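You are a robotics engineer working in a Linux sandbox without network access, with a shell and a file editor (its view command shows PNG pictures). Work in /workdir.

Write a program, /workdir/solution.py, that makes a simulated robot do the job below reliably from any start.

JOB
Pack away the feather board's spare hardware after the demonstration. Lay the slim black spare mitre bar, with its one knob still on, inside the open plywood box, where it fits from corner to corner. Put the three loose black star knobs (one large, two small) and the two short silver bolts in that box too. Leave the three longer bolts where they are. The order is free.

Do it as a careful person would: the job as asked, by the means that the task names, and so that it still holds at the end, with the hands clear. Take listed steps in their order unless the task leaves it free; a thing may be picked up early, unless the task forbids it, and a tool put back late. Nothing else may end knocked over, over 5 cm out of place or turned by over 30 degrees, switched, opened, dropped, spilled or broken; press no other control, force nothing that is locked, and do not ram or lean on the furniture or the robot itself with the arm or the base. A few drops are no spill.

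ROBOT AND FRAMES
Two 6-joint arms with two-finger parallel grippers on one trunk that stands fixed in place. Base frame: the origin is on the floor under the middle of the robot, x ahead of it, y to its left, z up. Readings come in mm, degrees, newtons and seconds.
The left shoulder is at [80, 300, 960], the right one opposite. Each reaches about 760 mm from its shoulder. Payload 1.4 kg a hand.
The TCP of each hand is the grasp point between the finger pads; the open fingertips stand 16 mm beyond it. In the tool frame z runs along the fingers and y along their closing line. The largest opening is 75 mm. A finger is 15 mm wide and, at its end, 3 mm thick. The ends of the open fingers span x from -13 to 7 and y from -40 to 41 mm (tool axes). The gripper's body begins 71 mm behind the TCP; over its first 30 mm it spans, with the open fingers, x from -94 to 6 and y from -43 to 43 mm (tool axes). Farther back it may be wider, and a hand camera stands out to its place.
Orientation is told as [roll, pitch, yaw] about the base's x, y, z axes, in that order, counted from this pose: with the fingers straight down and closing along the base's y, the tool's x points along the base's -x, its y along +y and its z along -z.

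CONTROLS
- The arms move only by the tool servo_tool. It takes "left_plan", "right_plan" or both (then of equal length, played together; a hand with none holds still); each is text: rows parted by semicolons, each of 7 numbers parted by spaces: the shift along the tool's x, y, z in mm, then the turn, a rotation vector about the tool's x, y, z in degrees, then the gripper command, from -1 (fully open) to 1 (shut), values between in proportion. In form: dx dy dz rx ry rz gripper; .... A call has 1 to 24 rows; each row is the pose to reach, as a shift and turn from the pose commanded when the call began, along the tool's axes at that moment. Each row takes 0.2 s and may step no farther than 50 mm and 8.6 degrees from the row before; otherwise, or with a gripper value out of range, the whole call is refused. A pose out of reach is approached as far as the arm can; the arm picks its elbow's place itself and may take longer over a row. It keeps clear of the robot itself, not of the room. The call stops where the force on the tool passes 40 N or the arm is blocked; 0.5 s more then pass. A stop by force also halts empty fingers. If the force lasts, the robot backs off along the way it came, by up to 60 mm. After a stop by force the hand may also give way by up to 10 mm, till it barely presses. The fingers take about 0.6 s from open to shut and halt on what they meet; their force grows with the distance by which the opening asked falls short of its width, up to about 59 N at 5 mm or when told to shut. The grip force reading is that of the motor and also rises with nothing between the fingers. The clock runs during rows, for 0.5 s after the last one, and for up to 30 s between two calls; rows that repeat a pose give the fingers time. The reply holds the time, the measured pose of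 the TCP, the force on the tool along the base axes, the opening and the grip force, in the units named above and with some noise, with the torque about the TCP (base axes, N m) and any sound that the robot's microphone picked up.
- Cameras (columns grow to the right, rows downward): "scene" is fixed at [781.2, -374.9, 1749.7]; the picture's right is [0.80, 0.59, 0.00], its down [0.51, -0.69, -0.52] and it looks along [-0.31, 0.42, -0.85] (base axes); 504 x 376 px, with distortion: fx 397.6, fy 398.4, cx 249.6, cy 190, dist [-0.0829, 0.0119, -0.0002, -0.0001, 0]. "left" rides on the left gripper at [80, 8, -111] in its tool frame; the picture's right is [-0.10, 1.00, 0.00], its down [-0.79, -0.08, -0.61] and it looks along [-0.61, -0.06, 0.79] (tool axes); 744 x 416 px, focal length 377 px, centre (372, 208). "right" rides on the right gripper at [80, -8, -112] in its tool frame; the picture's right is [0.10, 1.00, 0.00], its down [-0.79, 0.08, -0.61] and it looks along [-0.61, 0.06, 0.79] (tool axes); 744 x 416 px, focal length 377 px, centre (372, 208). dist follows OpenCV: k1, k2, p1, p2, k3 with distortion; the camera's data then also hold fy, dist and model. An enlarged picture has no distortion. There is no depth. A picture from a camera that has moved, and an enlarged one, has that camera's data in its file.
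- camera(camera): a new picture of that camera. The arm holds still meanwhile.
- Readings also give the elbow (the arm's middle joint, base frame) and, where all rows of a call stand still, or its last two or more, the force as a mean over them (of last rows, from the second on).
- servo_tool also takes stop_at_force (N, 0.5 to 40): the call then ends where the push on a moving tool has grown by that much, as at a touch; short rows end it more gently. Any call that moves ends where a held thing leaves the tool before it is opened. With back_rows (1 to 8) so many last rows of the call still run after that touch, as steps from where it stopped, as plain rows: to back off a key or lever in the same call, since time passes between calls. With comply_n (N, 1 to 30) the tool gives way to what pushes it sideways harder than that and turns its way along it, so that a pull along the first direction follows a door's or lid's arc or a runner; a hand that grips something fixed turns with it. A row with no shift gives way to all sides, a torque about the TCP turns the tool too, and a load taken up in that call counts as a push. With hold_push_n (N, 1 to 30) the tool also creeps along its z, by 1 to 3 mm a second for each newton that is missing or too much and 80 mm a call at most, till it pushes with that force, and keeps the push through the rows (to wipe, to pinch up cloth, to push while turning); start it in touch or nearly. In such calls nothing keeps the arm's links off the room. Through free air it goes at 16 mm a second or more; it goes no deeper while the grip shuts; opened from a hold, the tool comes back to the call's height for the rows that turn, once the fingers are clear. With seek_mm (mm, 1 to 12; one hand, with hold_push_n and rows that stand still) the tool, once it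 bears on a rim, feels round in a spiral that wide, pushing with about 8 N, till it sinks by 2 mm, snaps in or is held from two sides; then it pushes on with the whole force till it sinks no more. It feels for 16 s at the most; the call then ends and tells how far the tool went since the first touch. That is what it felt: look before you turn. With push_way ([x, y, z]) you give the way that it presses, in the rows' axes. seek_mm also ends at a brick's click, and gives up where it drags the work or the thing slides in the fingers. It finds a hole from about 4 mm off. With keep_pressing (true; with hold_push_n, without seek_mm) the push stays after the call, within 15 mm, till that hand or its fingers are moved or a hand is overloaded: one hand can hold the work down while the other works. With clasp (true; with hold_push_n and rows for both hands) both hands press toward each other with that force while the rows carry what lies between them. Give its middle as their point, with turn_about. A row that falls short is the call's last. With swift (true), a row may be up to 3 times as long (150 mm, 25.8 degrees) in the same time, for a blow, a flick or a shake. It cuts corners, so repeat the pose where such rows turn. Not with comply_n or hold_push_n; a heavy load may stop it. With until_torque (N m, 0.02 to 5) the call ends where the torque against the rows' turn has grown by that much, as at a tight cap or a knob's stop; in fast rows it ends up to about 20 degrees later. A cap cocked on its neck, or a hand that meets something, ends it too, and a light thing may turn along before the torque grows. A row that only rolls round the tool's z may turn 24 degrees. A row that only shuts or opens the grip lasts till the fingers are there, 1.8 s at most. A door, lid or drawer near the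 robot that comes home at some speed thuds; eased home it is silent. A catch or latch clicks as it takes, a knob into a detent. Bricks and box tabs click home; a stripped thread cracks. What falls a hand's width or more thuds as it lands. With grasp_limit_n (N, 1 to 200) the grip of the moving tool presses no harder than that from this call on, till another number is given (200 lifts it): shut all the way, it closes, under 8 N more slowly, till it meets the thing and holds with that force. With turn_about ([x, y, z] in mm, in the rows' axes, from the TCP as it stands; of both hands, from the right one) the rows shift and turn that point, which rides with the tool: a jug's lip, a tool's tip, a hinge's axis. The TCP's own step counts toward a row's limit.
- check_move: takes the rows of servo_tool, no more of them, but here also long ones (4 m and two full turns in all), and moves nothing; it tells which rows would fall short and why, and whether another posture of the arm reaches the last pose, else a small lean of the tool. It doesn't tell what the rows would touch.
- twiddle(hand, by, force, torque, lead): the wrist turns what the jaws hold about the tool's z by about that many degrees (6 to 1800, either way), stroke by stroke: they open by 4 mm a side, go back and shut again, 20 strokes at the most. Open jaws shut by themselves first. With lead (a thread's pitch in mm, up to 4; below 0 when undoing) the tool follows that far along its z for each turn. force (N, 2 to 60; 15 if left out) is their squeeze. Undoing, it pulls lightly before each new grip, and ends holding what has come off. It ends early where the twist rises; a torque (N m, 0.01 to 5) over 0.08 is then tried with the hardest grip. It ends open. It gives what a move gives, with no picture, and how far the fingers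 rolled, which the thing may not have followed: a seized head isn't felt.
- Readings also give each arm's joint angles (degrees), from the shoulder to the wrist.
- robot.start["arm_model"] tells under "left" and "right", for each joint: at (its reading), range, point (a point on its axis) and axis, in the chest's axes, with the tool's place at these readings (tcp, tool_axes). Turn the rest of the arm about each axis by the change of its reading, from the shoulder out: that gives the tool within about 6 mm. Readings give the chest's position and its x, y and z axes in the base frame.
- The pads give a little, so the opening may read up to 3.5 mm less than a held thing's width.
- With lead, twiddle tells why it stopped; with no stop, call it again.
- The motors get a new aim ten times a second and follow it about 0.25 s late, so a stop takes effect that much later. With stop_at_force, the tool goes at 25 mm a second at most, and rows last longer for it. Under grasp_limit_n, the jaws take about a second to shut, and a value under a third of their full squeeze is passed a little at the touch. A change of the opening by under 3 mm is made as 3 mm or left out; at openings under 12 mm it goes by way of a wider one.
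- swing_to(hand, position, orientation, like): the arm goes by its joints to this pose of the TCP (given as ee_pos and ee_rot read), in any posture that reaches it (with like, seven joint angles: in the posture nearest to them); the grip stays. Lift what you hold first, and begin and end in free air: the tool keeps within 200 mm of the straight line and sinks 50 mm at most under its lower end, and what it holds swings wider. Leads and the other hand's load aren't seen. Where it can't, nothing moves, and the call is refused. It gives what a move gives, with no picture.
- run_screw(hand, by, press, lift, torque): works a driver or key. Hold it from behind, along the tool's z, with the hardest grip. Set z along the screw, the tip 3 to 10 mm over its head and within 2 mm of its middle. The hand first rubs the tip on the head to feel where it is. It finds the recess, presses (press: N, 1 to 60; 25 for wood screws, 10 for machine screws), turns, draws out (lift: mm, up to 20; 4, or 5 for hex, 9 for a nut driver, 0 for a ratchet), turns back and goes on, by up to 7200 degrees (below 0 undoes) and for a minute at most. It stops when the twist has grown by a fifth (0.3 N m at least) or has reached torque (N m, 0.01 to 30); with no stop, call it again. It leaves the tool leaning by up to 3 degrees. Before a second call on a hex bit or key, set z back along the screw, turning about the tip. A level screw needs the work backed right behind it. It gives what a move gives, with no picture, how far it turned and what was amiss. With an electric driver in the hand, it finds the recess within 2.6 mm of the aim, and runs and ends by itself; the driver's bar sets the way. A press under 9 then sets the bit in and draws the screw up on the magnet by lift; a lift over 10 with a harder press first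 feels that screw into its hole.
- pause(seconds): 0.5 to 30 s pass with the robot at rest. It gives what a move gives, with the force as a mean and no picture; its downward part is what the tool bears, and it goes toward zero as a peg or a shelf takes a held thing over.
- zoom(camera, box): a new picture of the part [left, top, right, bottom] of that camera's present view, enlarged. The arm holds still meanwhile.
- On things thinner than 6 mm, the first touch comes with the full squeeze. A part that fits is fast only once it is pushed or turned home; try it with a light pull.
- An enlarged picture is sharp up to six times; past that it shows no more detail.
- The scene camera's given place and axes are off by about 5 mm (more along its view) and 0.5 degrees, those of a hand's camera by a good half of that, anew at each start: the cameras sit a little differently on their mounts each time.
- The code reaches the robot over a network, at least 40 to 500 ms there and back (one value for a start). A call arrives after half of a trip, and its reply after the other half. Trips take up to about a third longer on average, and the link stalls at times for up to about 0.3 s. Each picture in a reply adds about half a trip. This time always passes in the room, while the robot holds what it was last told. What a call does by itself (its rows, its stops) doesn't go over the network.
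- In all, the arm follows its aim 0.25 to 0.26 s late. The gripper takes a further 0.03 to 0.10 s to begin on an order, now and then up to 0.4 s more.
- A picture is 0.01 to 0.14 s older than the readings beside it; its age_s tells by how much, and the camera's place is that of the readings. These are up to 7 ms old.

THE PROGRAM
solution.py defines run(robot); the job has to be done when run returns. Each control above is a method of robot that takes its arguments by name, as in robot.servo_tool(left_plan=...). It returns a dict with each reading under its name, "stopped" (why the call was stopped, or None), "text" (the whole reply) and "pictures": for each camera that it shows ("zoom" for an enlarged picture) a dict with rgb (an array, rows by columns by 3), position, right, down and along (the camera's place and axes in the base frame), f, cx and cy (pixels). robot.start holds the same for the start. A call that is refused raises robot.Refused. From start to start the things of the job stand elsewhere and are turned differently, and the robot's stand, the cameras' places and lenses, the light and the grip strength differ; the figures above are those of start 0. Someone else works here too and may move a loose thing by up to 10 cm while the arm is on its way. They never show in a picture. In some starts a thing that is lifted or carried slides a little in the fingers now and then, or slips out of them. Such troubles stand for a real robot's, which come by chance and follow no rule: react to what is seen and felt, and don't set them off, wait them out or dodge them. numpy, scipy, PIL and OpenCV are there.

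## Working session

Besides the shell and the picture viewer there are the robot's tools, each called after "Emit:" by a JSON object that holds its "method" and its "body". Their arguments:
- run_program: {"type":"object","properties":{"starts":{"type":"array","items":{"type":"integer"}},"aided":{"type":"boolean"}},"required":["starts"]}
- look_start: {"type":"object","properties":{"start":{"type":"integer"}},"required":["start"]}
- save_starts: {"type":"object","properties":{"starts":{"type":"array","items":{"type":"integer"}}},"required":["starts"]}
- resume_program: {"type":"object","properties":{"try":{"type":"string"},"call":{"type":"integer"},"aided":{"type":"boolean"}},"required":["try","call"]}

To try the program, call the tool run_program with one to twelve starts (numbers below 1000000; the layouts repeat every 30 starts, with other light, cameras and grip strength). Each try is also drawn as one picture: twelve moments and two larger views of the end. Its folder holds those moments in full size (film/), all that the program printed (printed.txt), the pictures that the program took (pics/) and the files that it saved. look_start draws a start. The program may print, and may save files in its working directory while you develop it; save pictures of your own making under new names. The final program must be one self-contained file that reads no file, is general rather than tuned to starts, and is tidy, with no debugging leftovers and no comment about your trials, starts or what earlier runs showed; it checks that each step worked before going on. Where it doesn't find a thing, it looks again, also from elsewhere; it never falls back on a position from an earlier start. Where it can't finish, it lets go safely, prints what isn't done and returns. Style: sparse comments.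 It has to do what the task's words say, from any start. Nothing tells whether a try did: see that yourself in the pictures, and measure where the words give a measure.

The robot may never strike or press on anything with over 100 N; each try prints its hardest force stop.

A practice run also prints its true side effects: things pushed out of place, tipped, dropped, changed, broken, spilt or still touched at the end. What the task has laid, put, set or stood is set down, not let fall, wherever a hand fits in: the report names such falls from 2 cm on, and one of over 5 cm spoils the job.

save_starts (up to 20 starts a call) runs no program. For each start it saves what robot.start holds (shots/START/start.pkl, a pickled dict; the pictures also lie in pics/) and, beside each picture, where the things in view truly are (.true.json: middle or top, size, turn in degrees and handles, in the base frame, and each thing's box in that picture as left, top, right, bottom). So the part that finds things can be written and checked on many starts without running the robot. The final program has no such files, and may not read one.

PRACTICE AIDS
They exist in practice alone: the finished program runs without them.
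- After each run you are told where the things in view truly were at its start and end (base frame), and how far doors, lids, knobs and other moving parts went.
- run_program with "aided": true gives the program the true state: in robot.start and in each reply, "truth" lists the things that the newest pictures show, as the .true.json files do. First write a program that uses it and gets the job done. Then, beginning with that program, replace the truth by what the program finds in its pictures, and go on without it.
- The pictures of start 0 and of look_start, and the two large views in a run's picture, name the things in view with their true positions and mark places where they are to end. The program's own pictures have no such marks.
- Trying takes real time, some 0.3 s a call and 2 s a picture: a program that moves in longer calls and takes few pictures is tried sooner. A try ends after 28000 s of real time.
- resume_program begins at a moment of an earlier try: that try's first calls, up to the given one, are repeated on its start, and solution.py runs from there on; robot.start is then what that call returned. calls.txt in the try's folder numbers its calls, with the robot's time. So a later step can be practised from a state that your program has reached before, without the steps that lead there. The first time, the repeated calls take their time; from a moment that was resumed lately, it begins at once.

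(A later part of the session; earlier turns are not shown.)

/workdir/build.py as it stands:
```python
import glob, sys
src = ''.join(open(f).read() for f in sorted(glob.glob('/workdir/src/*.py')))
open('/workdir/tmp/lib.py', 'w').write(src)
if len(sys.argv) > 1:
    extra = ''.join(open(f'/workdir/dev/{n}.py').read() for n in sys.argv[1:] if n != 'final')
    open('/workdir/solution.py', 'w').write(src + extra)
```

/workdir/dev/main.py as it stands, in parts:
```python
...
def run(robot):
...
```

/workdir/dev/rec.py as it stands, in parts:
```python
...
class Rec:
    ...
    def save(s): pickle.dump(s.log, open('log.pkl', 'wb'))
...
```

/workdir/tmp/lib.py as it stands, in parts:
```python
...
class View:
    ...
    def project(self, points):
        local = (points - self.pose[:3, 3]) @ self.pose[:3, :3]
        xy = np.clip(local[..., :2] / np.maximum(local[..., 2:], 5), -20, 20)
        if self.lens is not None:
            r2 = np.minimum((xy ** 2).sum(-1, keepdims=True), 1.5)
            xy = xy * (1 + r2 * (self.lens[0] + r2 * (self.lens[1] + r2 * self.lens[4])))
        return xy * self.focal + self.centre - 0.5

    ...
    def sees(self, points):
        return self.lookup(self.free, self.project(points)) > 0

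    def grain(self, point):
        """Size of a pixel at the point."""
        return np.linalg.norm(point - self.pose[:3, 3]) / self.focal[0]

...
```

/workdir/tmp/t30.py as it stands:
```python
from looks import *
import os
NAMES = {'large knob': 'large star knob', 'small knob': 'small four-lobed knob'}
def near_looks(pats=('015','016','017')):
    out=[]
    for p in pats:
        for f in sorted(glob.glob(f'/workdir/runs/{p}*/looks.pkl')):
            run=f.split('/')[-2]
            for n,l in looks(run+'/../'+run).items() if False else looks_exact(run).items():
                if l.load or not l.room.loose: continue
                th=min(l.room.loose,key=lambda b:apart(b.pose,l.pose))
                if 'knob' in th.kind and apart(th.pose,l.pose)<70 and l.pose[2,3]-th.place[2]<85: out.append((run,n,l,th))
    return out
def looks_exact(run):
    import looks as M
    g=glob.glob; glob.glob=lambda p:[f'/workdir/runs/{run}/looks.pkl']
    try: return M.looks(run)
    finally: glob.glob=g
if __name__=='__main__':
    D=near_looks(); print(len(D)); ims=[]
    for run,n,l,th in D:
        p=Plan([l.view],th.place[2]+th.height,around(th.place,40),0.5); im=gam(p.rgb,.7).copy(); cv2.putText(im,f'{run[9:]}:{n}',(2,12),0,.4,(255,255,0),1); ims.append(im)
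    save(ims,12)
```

Emit:
{"method": "run_program", "body": {"starts": [33,34,37,46], "aided": true}}

```text
start 33: the program ran to its end; ended at 1193 s after 738 calls; force stops 0; side effects: star knob was dropped, not set down; short bolt was dropped, not set down; large star knob was let fall 5 cm into its place; short hex bolt was let fall 9 cm into its place; picture: runs/019_start33/film.png
truly, at the start (base frame, mm): spare mitre bar middle [589.0, 177.0, 918.0], turned 144.0 degrees; plywood box top [510.0, -20.0, 875.0], turned 90.0 degrees; large star knob middle [577.0, 260.0, 905.0], turned 110.0 degrees; plywood box middle [510.0, -20.0, 901.0], turned 90.0 degrees; small four-lobed knob middle [480.0, -346.0, 883.0], turned -64.0 degrees; small four-lobed knob middle [557.0, 359.0, 903.0], turned 119.0 degrees; short hex bolt middle [462.0, 153.0, 894.0], turned 179.0 degrees; short hex bolt middle [452.0, -168.0, 874.0], turned -180.0 degrees; threaded star knob middle [518.0, 228.0, 918.0], turned 144.0 degrees; walnut panel middle [627.0, 258.0, 880.0], turned 88.0 degrees; tall board far knob middle [570.0, -177.0, 1013.0], turned to 0.0 degrees (shut 0.0, open 270.0); hex bolt middle [635.0, 233.0, 894.0], turned -94.0 degrees; hex bolt middle [652.0, 260.0, 894.0], turned -102.0 degrees; hex bolt middle [658.0, 280.0, 894.0], turned -116.0 degrees; tall board comb middle [696.0, -212.0, 939.0], slid to 0.0 (shut 0.0, open 9.0); tall board side knob middle [675.0, -154.0, 930.0], turned to 0.0 degrees (shut 0.0, open 270.0)
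truly, at the end (base frame, mm): spare mitre bar middle [516.0, -21.0, 903.0], turned 127.0 degrees; plywood box top [510.0, -20.0, 875.0], turned 90.0 degrees; large star knob middle [464.0, 111.0, 892.0], turned -89.0 degrees; plywood box middle [510.0, -20.0, 901.0], turned 90.0 degrees; small four-lobed knob middle [476.0, -35.0, 888.0], turned -44.0 degrees; small four-lobed knob middle [551.0, 11.0, 888.0], turned 128.0 degrees; short hex bolt middle [516.0, -83.0, 880.0], turned -121.0 degrees; short hex bolt middle [435.0, -157.0, 875.0], turned -161.0 degrees; tall board far knob middle [570.0, -177.0, 1013.0], turned to 0.0 degrees (shut 0.0, open 270.0); plywood board middle [594.0, 603.0, 879.0], turned 90.0 degrees; teal board fifth feather middle [515.0, 733.0, 880.0], turned to 0.0 degrees (shut 0.0, open 14.0); teal board fourth feather middle [539.0, 733.0, 880.0], turned to 0.0 degrees (shut 0.0, open 14.0); walnut panel middle [627.0, 258.0, 880.0], turned 88.0 degrees
truly, parts that move: tall board far knob turns from 0 (shut) to 270 (open) degrees: 0 at the start, 0 to 0 on the way, 0 at the end; tall board comb slides from 0 (shut) to 9 (open) mm: 0 at the start, 0 to 0 on the way, 0 at the end; tall board side knob turns from 0 (shut) to 270 (open) degrees: 0 at the start, 0 to 0 on the way, 0 at the end; hold-down arm turns from 0 (shut) to 60 (open) degrees: -0 at the start, -0 to -0 on the way, -0 at the end; tall board near knob turns from 0 (shut) to 270 (open) degrees: 0 at the start, 0 to 0 on the way, 0 at the end; teal board fifth feather turns from 0 (shut) to 14 (open) degrees: 0 at the start, 0 to 0 on the way, 0 at the end; teal board fourth feather turns from 0 (shut) to 14 (open) degrees: 0 at the start, 0 to 0 on the way, 0 at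 the end; fence lock lever turns from 0 (shut) to 70 (open) degrees: -0 at the start, -0 to -0 on the way, -0 at the end

start 34: the program ran to its end; ended at 1514 s after 917 calls; force stops 0; side effects: star knob on the floor; star knob was dropped, not set down; large star knob was let fall 6 cm into its place; picture: runs/019_start34/film.png
truly, at the start (base frame, mm): spare mitre bar middle [589.0, 127.0, 918.0], turned 144.0 degrees; plywood box top [591.0, -73.0, 875.0], turned 176.0 degrees; large star knob middle [577.0, 210.0, 905.0], turned 110.0 degrees; plywood box middle [591.0, -73.0, 901.0], turned 176.0 degrees; small four-lobed knob middle [514.0, -377.0, 883.0], turned 109.0 degrees; small four-lobed knob middle [575.0, 297.0, 903.0], turned 89.0 degrees; short hex bolt middle [462.0, 103.0, 894.0], turned 179.0 degrees; short hex bolt middle [452.0, -218.0, 874.0], turned -180.0 degrees; threaded star knob middle [518.0, 178.0, 918.0], turned 144.0 degrees; tall board far knob middle [570.0, -227.0, 1013.0], turned to 0.0 degrees (shut 0.0, open 270.0); walnut panel middle [627.0, 208.0, 880.0], turned 88.0 degrees; hex bolt middle [635.0, 183.0, 894.0], turned -94.0 degrees; hex bolt middle [658.0, 230.0, 894.0], turned -116.0 degrees; hex bolt middle [652.0, 210.0, 894.0], turned -102.0 degrees; tall board side knob middle [675.0, -204.0, 930.0], turned to 0.0 degrees (shut 0.0, open 270.0); tall board comb middle [696.0, -262.0, 939.0], slid to 0.0 (shut 0.0, open 9.0)
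truly, at the end (base frame, mm): spare mitre bar middle [593.0, -78.0, 903.0], turned 140.0 degrees; plywood box top [591.0, -73.0, 875.0], turned 176.0 degrees; large star knob middle [533.0, 235.0, 909.0], turned 109.0 degrees; plywood box middle [591.0, -73.0, 901.0], turned 176.0 degrees; small four-lobed knob middle [546.0, -89.0, 888.0], turned 141.0 degrees; short hex bolt middle [609.0, -55.0, 880.0], turned -162.0 degrees; short hex bolt middle [592.0, -112.0, 880.0], turned 111.0 degrees; tall board far knob middle [570.0, -227.0, 1013.0], turned to 0.0 degrees (shut 0.0, open 270.0); plywood board middle [594.0, 553.0, 879.0], turned 90.0 degrees; teal board fifth feather middle [515.0, 683.0, 880.0], turned to 0.0 degrees (shut 0.0, open 14.0); teal board fourth feather middle [539.0, 683.0, 880.0], turned to 0.0 degrees (shut 0.0, open 14.0); teal board third feather middle [563.0, 683.0, 880.0], turned to 0.0 degrees (shut 0.0, open 14.0); hold-down arm middle [672.0, -229.0, 1041.0], turned to -0.0 degrees (shut 0.0, open 60.0)
truly, parts that move: tall board far knob turns from 0 (shut) to 270 (open) degrees: 0 at the start, 0 to 0 on the way, 0 at the end; tall board side knob turns from 0 (shut) to 270 (open) degrees: 0 at the start, 0 to 0 on the way, 0 at the end; tall board comb slides from 0 (shut) to 9 (open) mm: 0 at the start, 0 to 0 on the way, 0 at the end; hold-down arm turns from 0 (shut) to 60 (open) degrees: -0 at the start, -0 to -0 on the way, -0 at the end; teal board fifth feather turns from 0 (shut) to 14 (open) degrees: 0 at the start, 0 to 0 on the way, 0 at the end; tall board near knob turns from 0 (shut) to 270 (open) degrees: 0 at the start, 0 to 0 on the way, 0 at the end; teal board fourth feather turns from 0 (shut) to 14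 (open) degrees: 0 at the start, 0 to 0 on the way, 0 at the end; teal board third feather turns from 0 (shut) to 14 (open) degrees: 0 at the start, 0 to 0 on the way, 0 at the end

start 37: the program ran to its end; ended at 1290 s after 648 calls; force stops 0; side effects: none; picture: runs/019_start37/film.png
truly, at the start (base frame, mm): spare mitre bar middle [639.0, 227.0, 918.0], turned 144.0 degrees; plywood box top [551.0, 34.0, 875.0], turned -171.0 degrees; large star knob middle [627.0, 310.0, 905.0], turned 110.0 degrees; plywood box middle [551.0, 34.0, 901.0], turned -171.0 degrees; small four-lobed knob middle [551.0, -180.0, 883.0], turned -28.0 degrees; small four-lobed knob middle [511.0, 394.0, 903.0], turned -140.0 degrees; short hex bolt middle [512.0, 203.0, 894.0], turned 179.0 degrees; short hex bolt middle [502.0, -118.0, 874.0], turned -180.0 degrees; threaded star knob middle [568.0, 278.0, 918.0], turned 144.0 degrees; fence lock lever middle [327.0, 538.0, 772.0], turned to -0.0 degrees (shut 0.0, open 70.0); walnut panel middle [677.0, 308.0, 880.0], turned 88.0 degrees; hex bolt middle [685.0, 283.0, 894.0], turned -94.0 degrees; hex bolt middle [702.0, 310.0, 894.0], turned -102.0 degrees; tall board far knob middle [620.0, -127.0, 1013.0], turned to 0.0 degrees (shut 0.0, open 270.0); hex bolt middle [708.0, 330.0, 894.0], turned -116.0 degrees; tall board comb middle [746.0, -162.0, 939.0], slid to 0.0 (shut 0.0, open 9.0)
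truly, at the end (base frame, mm): spare mitre bar middle [589.0, 247.0, 913.0], turned 122.0 degrees; plywood box top [548.0, 31.0, 875.0], turned -171.0 degrees; large star knob middle [495.0, 37.0, 890.0], turned 99.0 degrees; plywood box middle [548.0, 31.0, 901.0], turned -171.0 degrees; small four-lobed knob middle [546.0, 76.0, 888.0], turned -14.0 degrees; small four-lobed knob middle [546.0, -4.0, 888.0], turned -162.0 degrees; short hex bolt middle [435.0, 109.0, 830.0], turned -97.0 degrees; short hex bolt middle [502.0, -118.0, 874.0], turned -180.0 degrees; fence lock lever middle [327.0, 538.0, 772.0], turned to -0.0 degrees (shut 0.0, open 70.0); threaded star knob middle [542.0, 321.0, 913.0], turned 124.0 degrees
truly, parts that move: fence lock lever turns from 0 (shut) to 70 (open) degrees: -0 at the start, -0 to -0 on the way, -0 at the end; tall board far knob turns from 0 (shut) to 270 (open) degrees: 0 at the start, 0 to 0 on the way, 0 at the end; tall board comb slides from 0 (shut) to 9 (open) mm: 0 at the start, 0 to 0 on the way, 0 at the end; tall board side knob turns from 0 (shut) to 270 (open) degrees: 0 at the start, 0 to 0 on the way, 0 at the end; hold-down arm turns from 0 (shut) to 60 (open) degrees: -0 at the start, -0 to -0 on the way, -0 at the end; small board magnet knob turns from 0 (shut) to 180 (open) degrees: -0 at the start, -0 to -0 on the way, -0 at the end; rip fence slides from -90 (shut) to 360 (open) mm: 0 at the start, 0 to 0 on the way, 0 at the end; small magnetic board comb slides from 0 (shut) to 8 (open) mm: -0 at the start, -0 to -0 on the way, -0 at the end

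start 46: the program ran to its end; ended at 1726 s after 826 calls; force stops 0; side effects: star knob on the floor; picture: runs/019_start46/film.png
truly, at the start (base frame, mm): spare mitre bar middle [539.0, 177.0, 918.0], turned 144.0 degrees; plywood box top [547.0, -30.0, 875.0], turned 3.0 degrees; large star knob middle [527.0, 260.0, 905.0], turned 110.0 degrees; plywood box middle [547.0, -30.0, 901.0], turned 3.0 degrees; small four-lobed knob middle [501.0, -272.0, 883.0], turned 38.0 degrees; small four-lobed knob middle [418.0, 334.0, 903.0], turned -90.0 degrees; short hex bolt middle [412.0, 153.0, 894.0], turned 179.0 degrees; short hex bolt middle [402.0, -168.0, 874.0], turned -180.0 degrees; threaded star knob middle [468.0, 228.0, 918.0], turned 144.0 degrees; walnut panel middle [577.0, 258.0, 880.0], turned 88.0 degrees; tall board far knob middle [520.0, -177.0, 1013.0], turned to 0.0 degrees (shut 0.0, open 270.0); hex bolt middle [585.0, 233.0, 894.0], turned -94.0 degrees; hex bolt middle [602.0, 260.0, 894.0], turned -102.0 degrees; hex bolt middle [608.0, 280.0, 894.0], turned -116.0 degrees; tall board side knob middle [625.0, -154.0, 930.0], turned to 0.0 degrees (shut 0.0, open 270.0); tall board comb middle [646.0, -212.0, 939.0], slid to 0.0 (shut 0.0, open 9.0)
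truly, at the end (base frame, mm): spare mitre bar middle [539.0, 64.0, 896.0], turned 175.0 degrees; plywood box top [549.0, -35.0, 875.0], turned 5.0 degrees; large star knob middle [500.0, -67.0, 890.0], turned 123.0 degrees; plywood box middle [549.0, -35.0, 901.0], turned 5.0 degrees; small four-lobed knob middle [510.0, 10.0, 888.0], turned 6.0 degrees; short hex bolt middle [587.0, -22.0, 880.0], turned -20.0 degrees; short hex bolt middle [560.0, -57.0, 880.0], turned -152.0 degrees; fence lock lever middle [227.0, 488.0, 772.0], turned to -0.0 degrees (shut 0.0, open 70.0); tall board far knob middle [520.0, -177.0, 1013.0], turned to 0.0 degrees (shut 0.0, open 270.0); plywood board middle [544.0, 603.0, 879.0], turned 90.0 degrees; walnut panel middle [577.0, 258.0, 880.0], turned 88.0 degrees; teal board fifth feather middle [465.0, 733.0, 880.0], turned to 0.0 degrees (shut 0.0, open 14.0); teal board fourth feather middle [489.0, 733.0, 880.0], turned to 0.0 degrees (shut 0.0, open 14.0); hex bolt middle [608.0, 280.0, 894.0], turned -116.0 degrees; hex bolt middle [585.0, 233.0, 894.0], turned -94.0 degrees; hex bolt middle [602.0, 260.0, 894.0], turned -102.0 degrees
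truly, parts that move: tall board far knob turns from 0 (shut) to 270 (open) degrees: 0 at the start, 0 to 0 on the way, 0 at the end; tall board side knob turns from 0 (shut) to 270 (open) degrees: 0 at the start, 0 to 0 on the way, 0 at the end; tall board comb slides from 0 (shut) to 9 (open) mm: 0 at the start, 0 to 0 on the way, 0 at the end; hold-down arm turns from 0 (shut) to 60 (open) degrees: -0 at the start, -0 to -0 on the way, -0 at the end; teal board fifth feather turns from 0 (shut) to 14 (open) degrees: 0 at the start, 0 to 0 on the way, 0 at the end; teal board fourth feather turns from 0 (shut) to 14 (open) degrees: 0 at the start, 0 to 0 on the way, 0 at the end; fence lock lever turns from 0 (shut) to 70 (open) degrees: -0 at the start, -0 to -0 on the way, -0 at the end; flat board far knob turns from 0 (shut) to 270 (open) degrees: 0 at the start, 0 to 0 on the way, 0 at the end
```

```bash
cd /workdir; for f in runs/019*/notes.txt; do echo "== $f"; grep -E "DROP|FELL|TROUBLE|END|Error|placed" $f | sed -E 's/TROUBLE emulated slip//; s/TROUBLE/!!/; s/the //g; s/placed.*/placed/; s/(DROP [a-z ]*)0\.[0-9]*/\1/; s/\.0//g; s/^\[[0-9]*\] *//' | tr -s ' ' | cut -c1-150 | awk '{if($0!=p) printf "%s; ", $0; else printf "+"; p=$0}'; echo; done
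```

```text
== runs/019_start33/notes.txt
DROP bar -05 [556.2 196.9 957. ]; FELL [([558, 201, 918], 0, [890, 946])]; ; placed; DROP large knob [540.6 155.5 951.2]; FELL [([529, 152, 909], 46, [875, 944])]; ; DROP small knob [498. 125.3 954.8]; FELL [([480, -346, 883], 0, [870, 897]), ([557, 359, 903], 0, [890, 917])]; ; placed; !! no large knob is to be seen; !! large knob is not where it was seen; !! no large knob is to be seen; +!! large knob is not where it was seen; +!! no large knob is to be seen; DROP small knob [540.3 329. 959. ]; FELL [([476, -35, 888], 0, [875, 902]), ([538, 332, 903], 0, [890, 917])]; ; !! small knob is not where it was seen; placed; DROP short bolt [452.8 145.7 964.5]; FELL [([483, 177, 895], 96, [885, 905]), ([452, -168, 874], 95, [865, 884])]; ; placed; DROP short bolt [ 430.9 -158.6 963.4]; FELL [([516, -83, 880], 96, [870, 890]), ([435, -157, 875], 96, [865, 885])]; ; !! fingers do not get down beside short bolt; +!! short bolt is not where it was seen; !! fingers do not get down beside short bolt; !! short bolt is not where it was seen; !! fingers do not get down beside short bolt; END ['large knob', 'short bolt']; 
== runs/019_start34/notes.txt
DROP bar [519.7 154.1 960.3]; FELL [([540, 162, 918], 0, [890, 946])]; ; placed; DROP large knob [499.5 219.9 957.9]; FELL [([532, 235, 909], 46, [875, 944])]; ; DROP small knob [510.3 244.3 958.7]; FELL [([514, -377, 883], 0, [870, 897]), ([338, 1038, 15], 51, [-17, 48])]; ; !! no large knob is to be seen; !! large knob is not where it was seen; !! no large knob is to be seen; placed; !! large knob is not where it was seen; +!! no large knob is to be seen; !! large knob is not where it was seen; !! no large knob is to be seen; !! large knob is not where it was seen; !! no large knob is to be seen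; !! small knob is not where it was seen; ++++!! no small knob is to be seen; !! small knob is not where it was seen; DROP short bolt [428.9 123.4 959.2]; FELL [([445, 133, 895], 96, [885, 905]), ([452, -218, 874], 95, [865, 884])]; ; placed; DROP short bolt [ 441.9 -218.3 964.3]; FELL [([609, -55, 880], 96, [870, 890]), ([460, -220, 875], 96, [866, 885])]; ; placed; END ['large knob', 'small knob']; 
== runs/019_start37/notes.txt
DROP bar [593.2 182.2 961.7]; FELL [([596, 181, 913], 58, [890, 935])]; ; !! no bar is to be seen; +++++DROP large knob [592.4 315.3 955.7]; FELL [([593, 314, 905], 0, [890, 920])]; ; placed; DROP small knob [520.2 289.5 961.5]; FELL [([551, -180, 883], 0, [870, 897]), ([523, 286, 903], 0, [890, 917])]; ; placed; DROP small knob [482.1 302.6 953. ]; FELL [([547, 77, 888], 0, [875, 902]), ([485, 298, 903], 0, [890, 917])]; ; placed; !! fingers do not get down beside short bolt; !! short bolt has moved; !! fingers missed short bolt; !! short bolt has moved; +DROP short bolt [552.4 236.7 961.5]; FELL [([435, 109, 830], 96, [822, 838]), ([502, -118, 874], 95, [865, 884])]; ; !! fingers missed short bolt; END ['bar', 'short bolt', 'short bolt']; 
== runs/019_start46/notes.txt
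DROP bar [522.5 126.4 959.5]; FELL [([533, 66, 893], 58, [870, 915])]; ; !! no bar is to be seen; +++++!! large knob has moved; DROP large knob [502. 245.6 961.7]; FELL [([515, 248, 905], 0, [890, 920])]; ; placed; DROP small knob [392.1 268.9 962.4]; FELL [([501, -272, 883], 0, [870, 897]), ([345, 599, 18], 90, [-13, 49])]; ; placed; !! no small knob is to be seen; !! small knob is not where it was seen; ++!! no small knob is to be seen; !! small knob is not where it was seen; +DROP short bolt [451.1 127.7 957. ]; FELL [([480, 113, 875], 96, [865, 885]), ([402, -168, 874], 95, [865, 884])]; ; placed; DROP short bolt -0.16 [446.1 108.5 964.7]; FELL [([437, 112, 875], 96, [866, 884]), ([559, -54, 880], 96, [871, 889])]; ; !! fingers do not get down beside short bolt; placed; END ['bar', 'small knob']; 
```

```bash
cd /workdir/tmp; cat > t34.py <<'E'
from t30 import *
def crops(run,point,lo,hi,count=6,size=90):
    K=looks_exact(run); out=[]
    for n,l in K.items():
        if lo<=n<=hi and l.view.sees(np.array([point],float))[0] and not l.load:
            c=l.view.project(np.array(point,float)); r=size/l.view.grain(np.array(point,float))
            M=np.array([[-150/r,0,c[0]*150/r+150],[0,-150/r,c[1]*150/r+150]]); im=gam(cv2.warpAffine(l.view.rgb,M,(300,300)),.7).copy(); cv2.putText(im,f'{run[9:]}:{n}',(2,14),0,.5,(255,255,0),1); out.append(im)
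    return [out[i] for i in np.linspace(0,len(out)-1,count).astype(int)]
if __name__=='__main__':
    save(crops('019_start33',(529,152,905),110,330,size=55)+crops('019_start34',(532,235,905),110,330,size=55)+crops('019_start37',(596,181,905),45,200,size=130)+crops('019_start46',(533,66,885),45,200,size=130),6)
E
python3 t34.py
```

```text
(no output)
```

View /workdir/tmp/a.png

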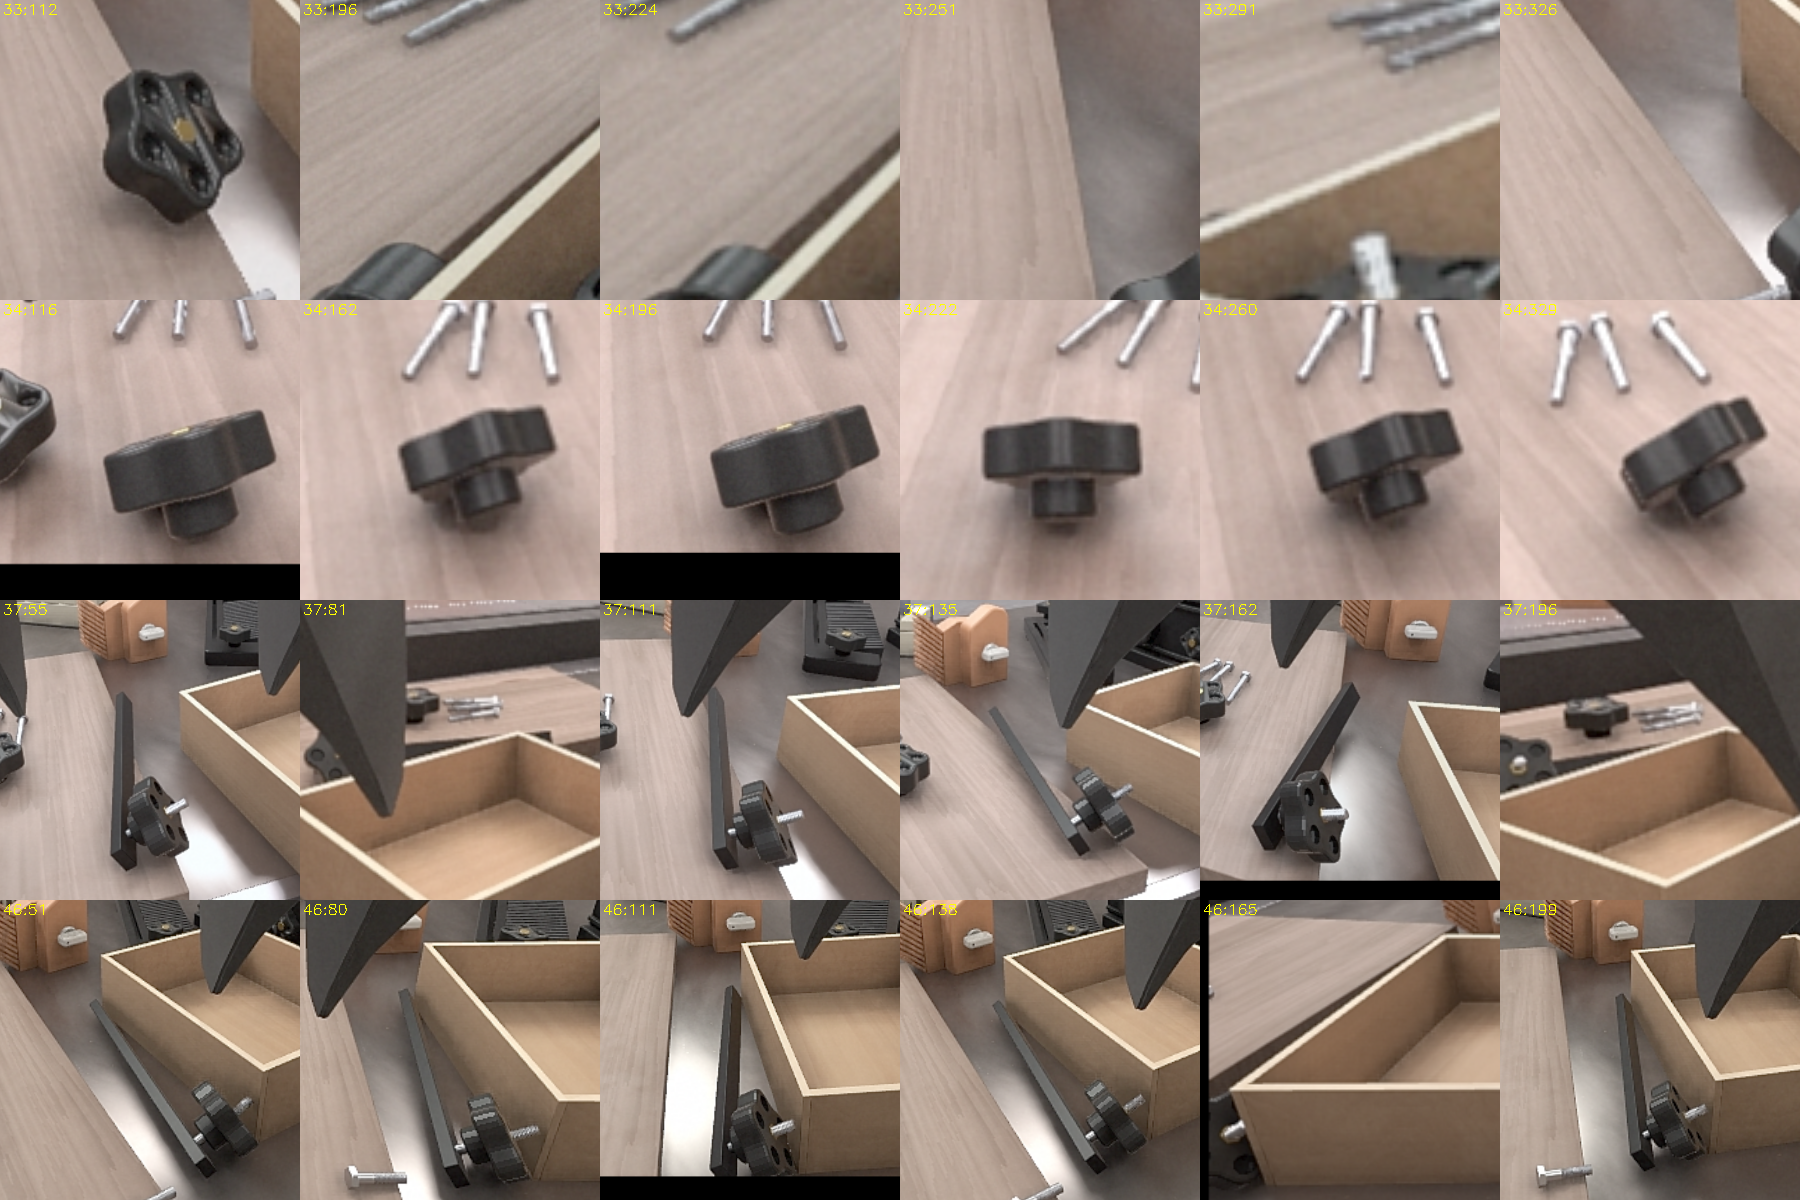

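```bash
cd /workdir && python3 build.py rec main && tail -3 solution.py
```

```text
    try: job.work()
    except Exception: note(traceback.format_exc())
    robot.save(); pickle.dump(looks, open('looks.pkl', 'wb'))
```

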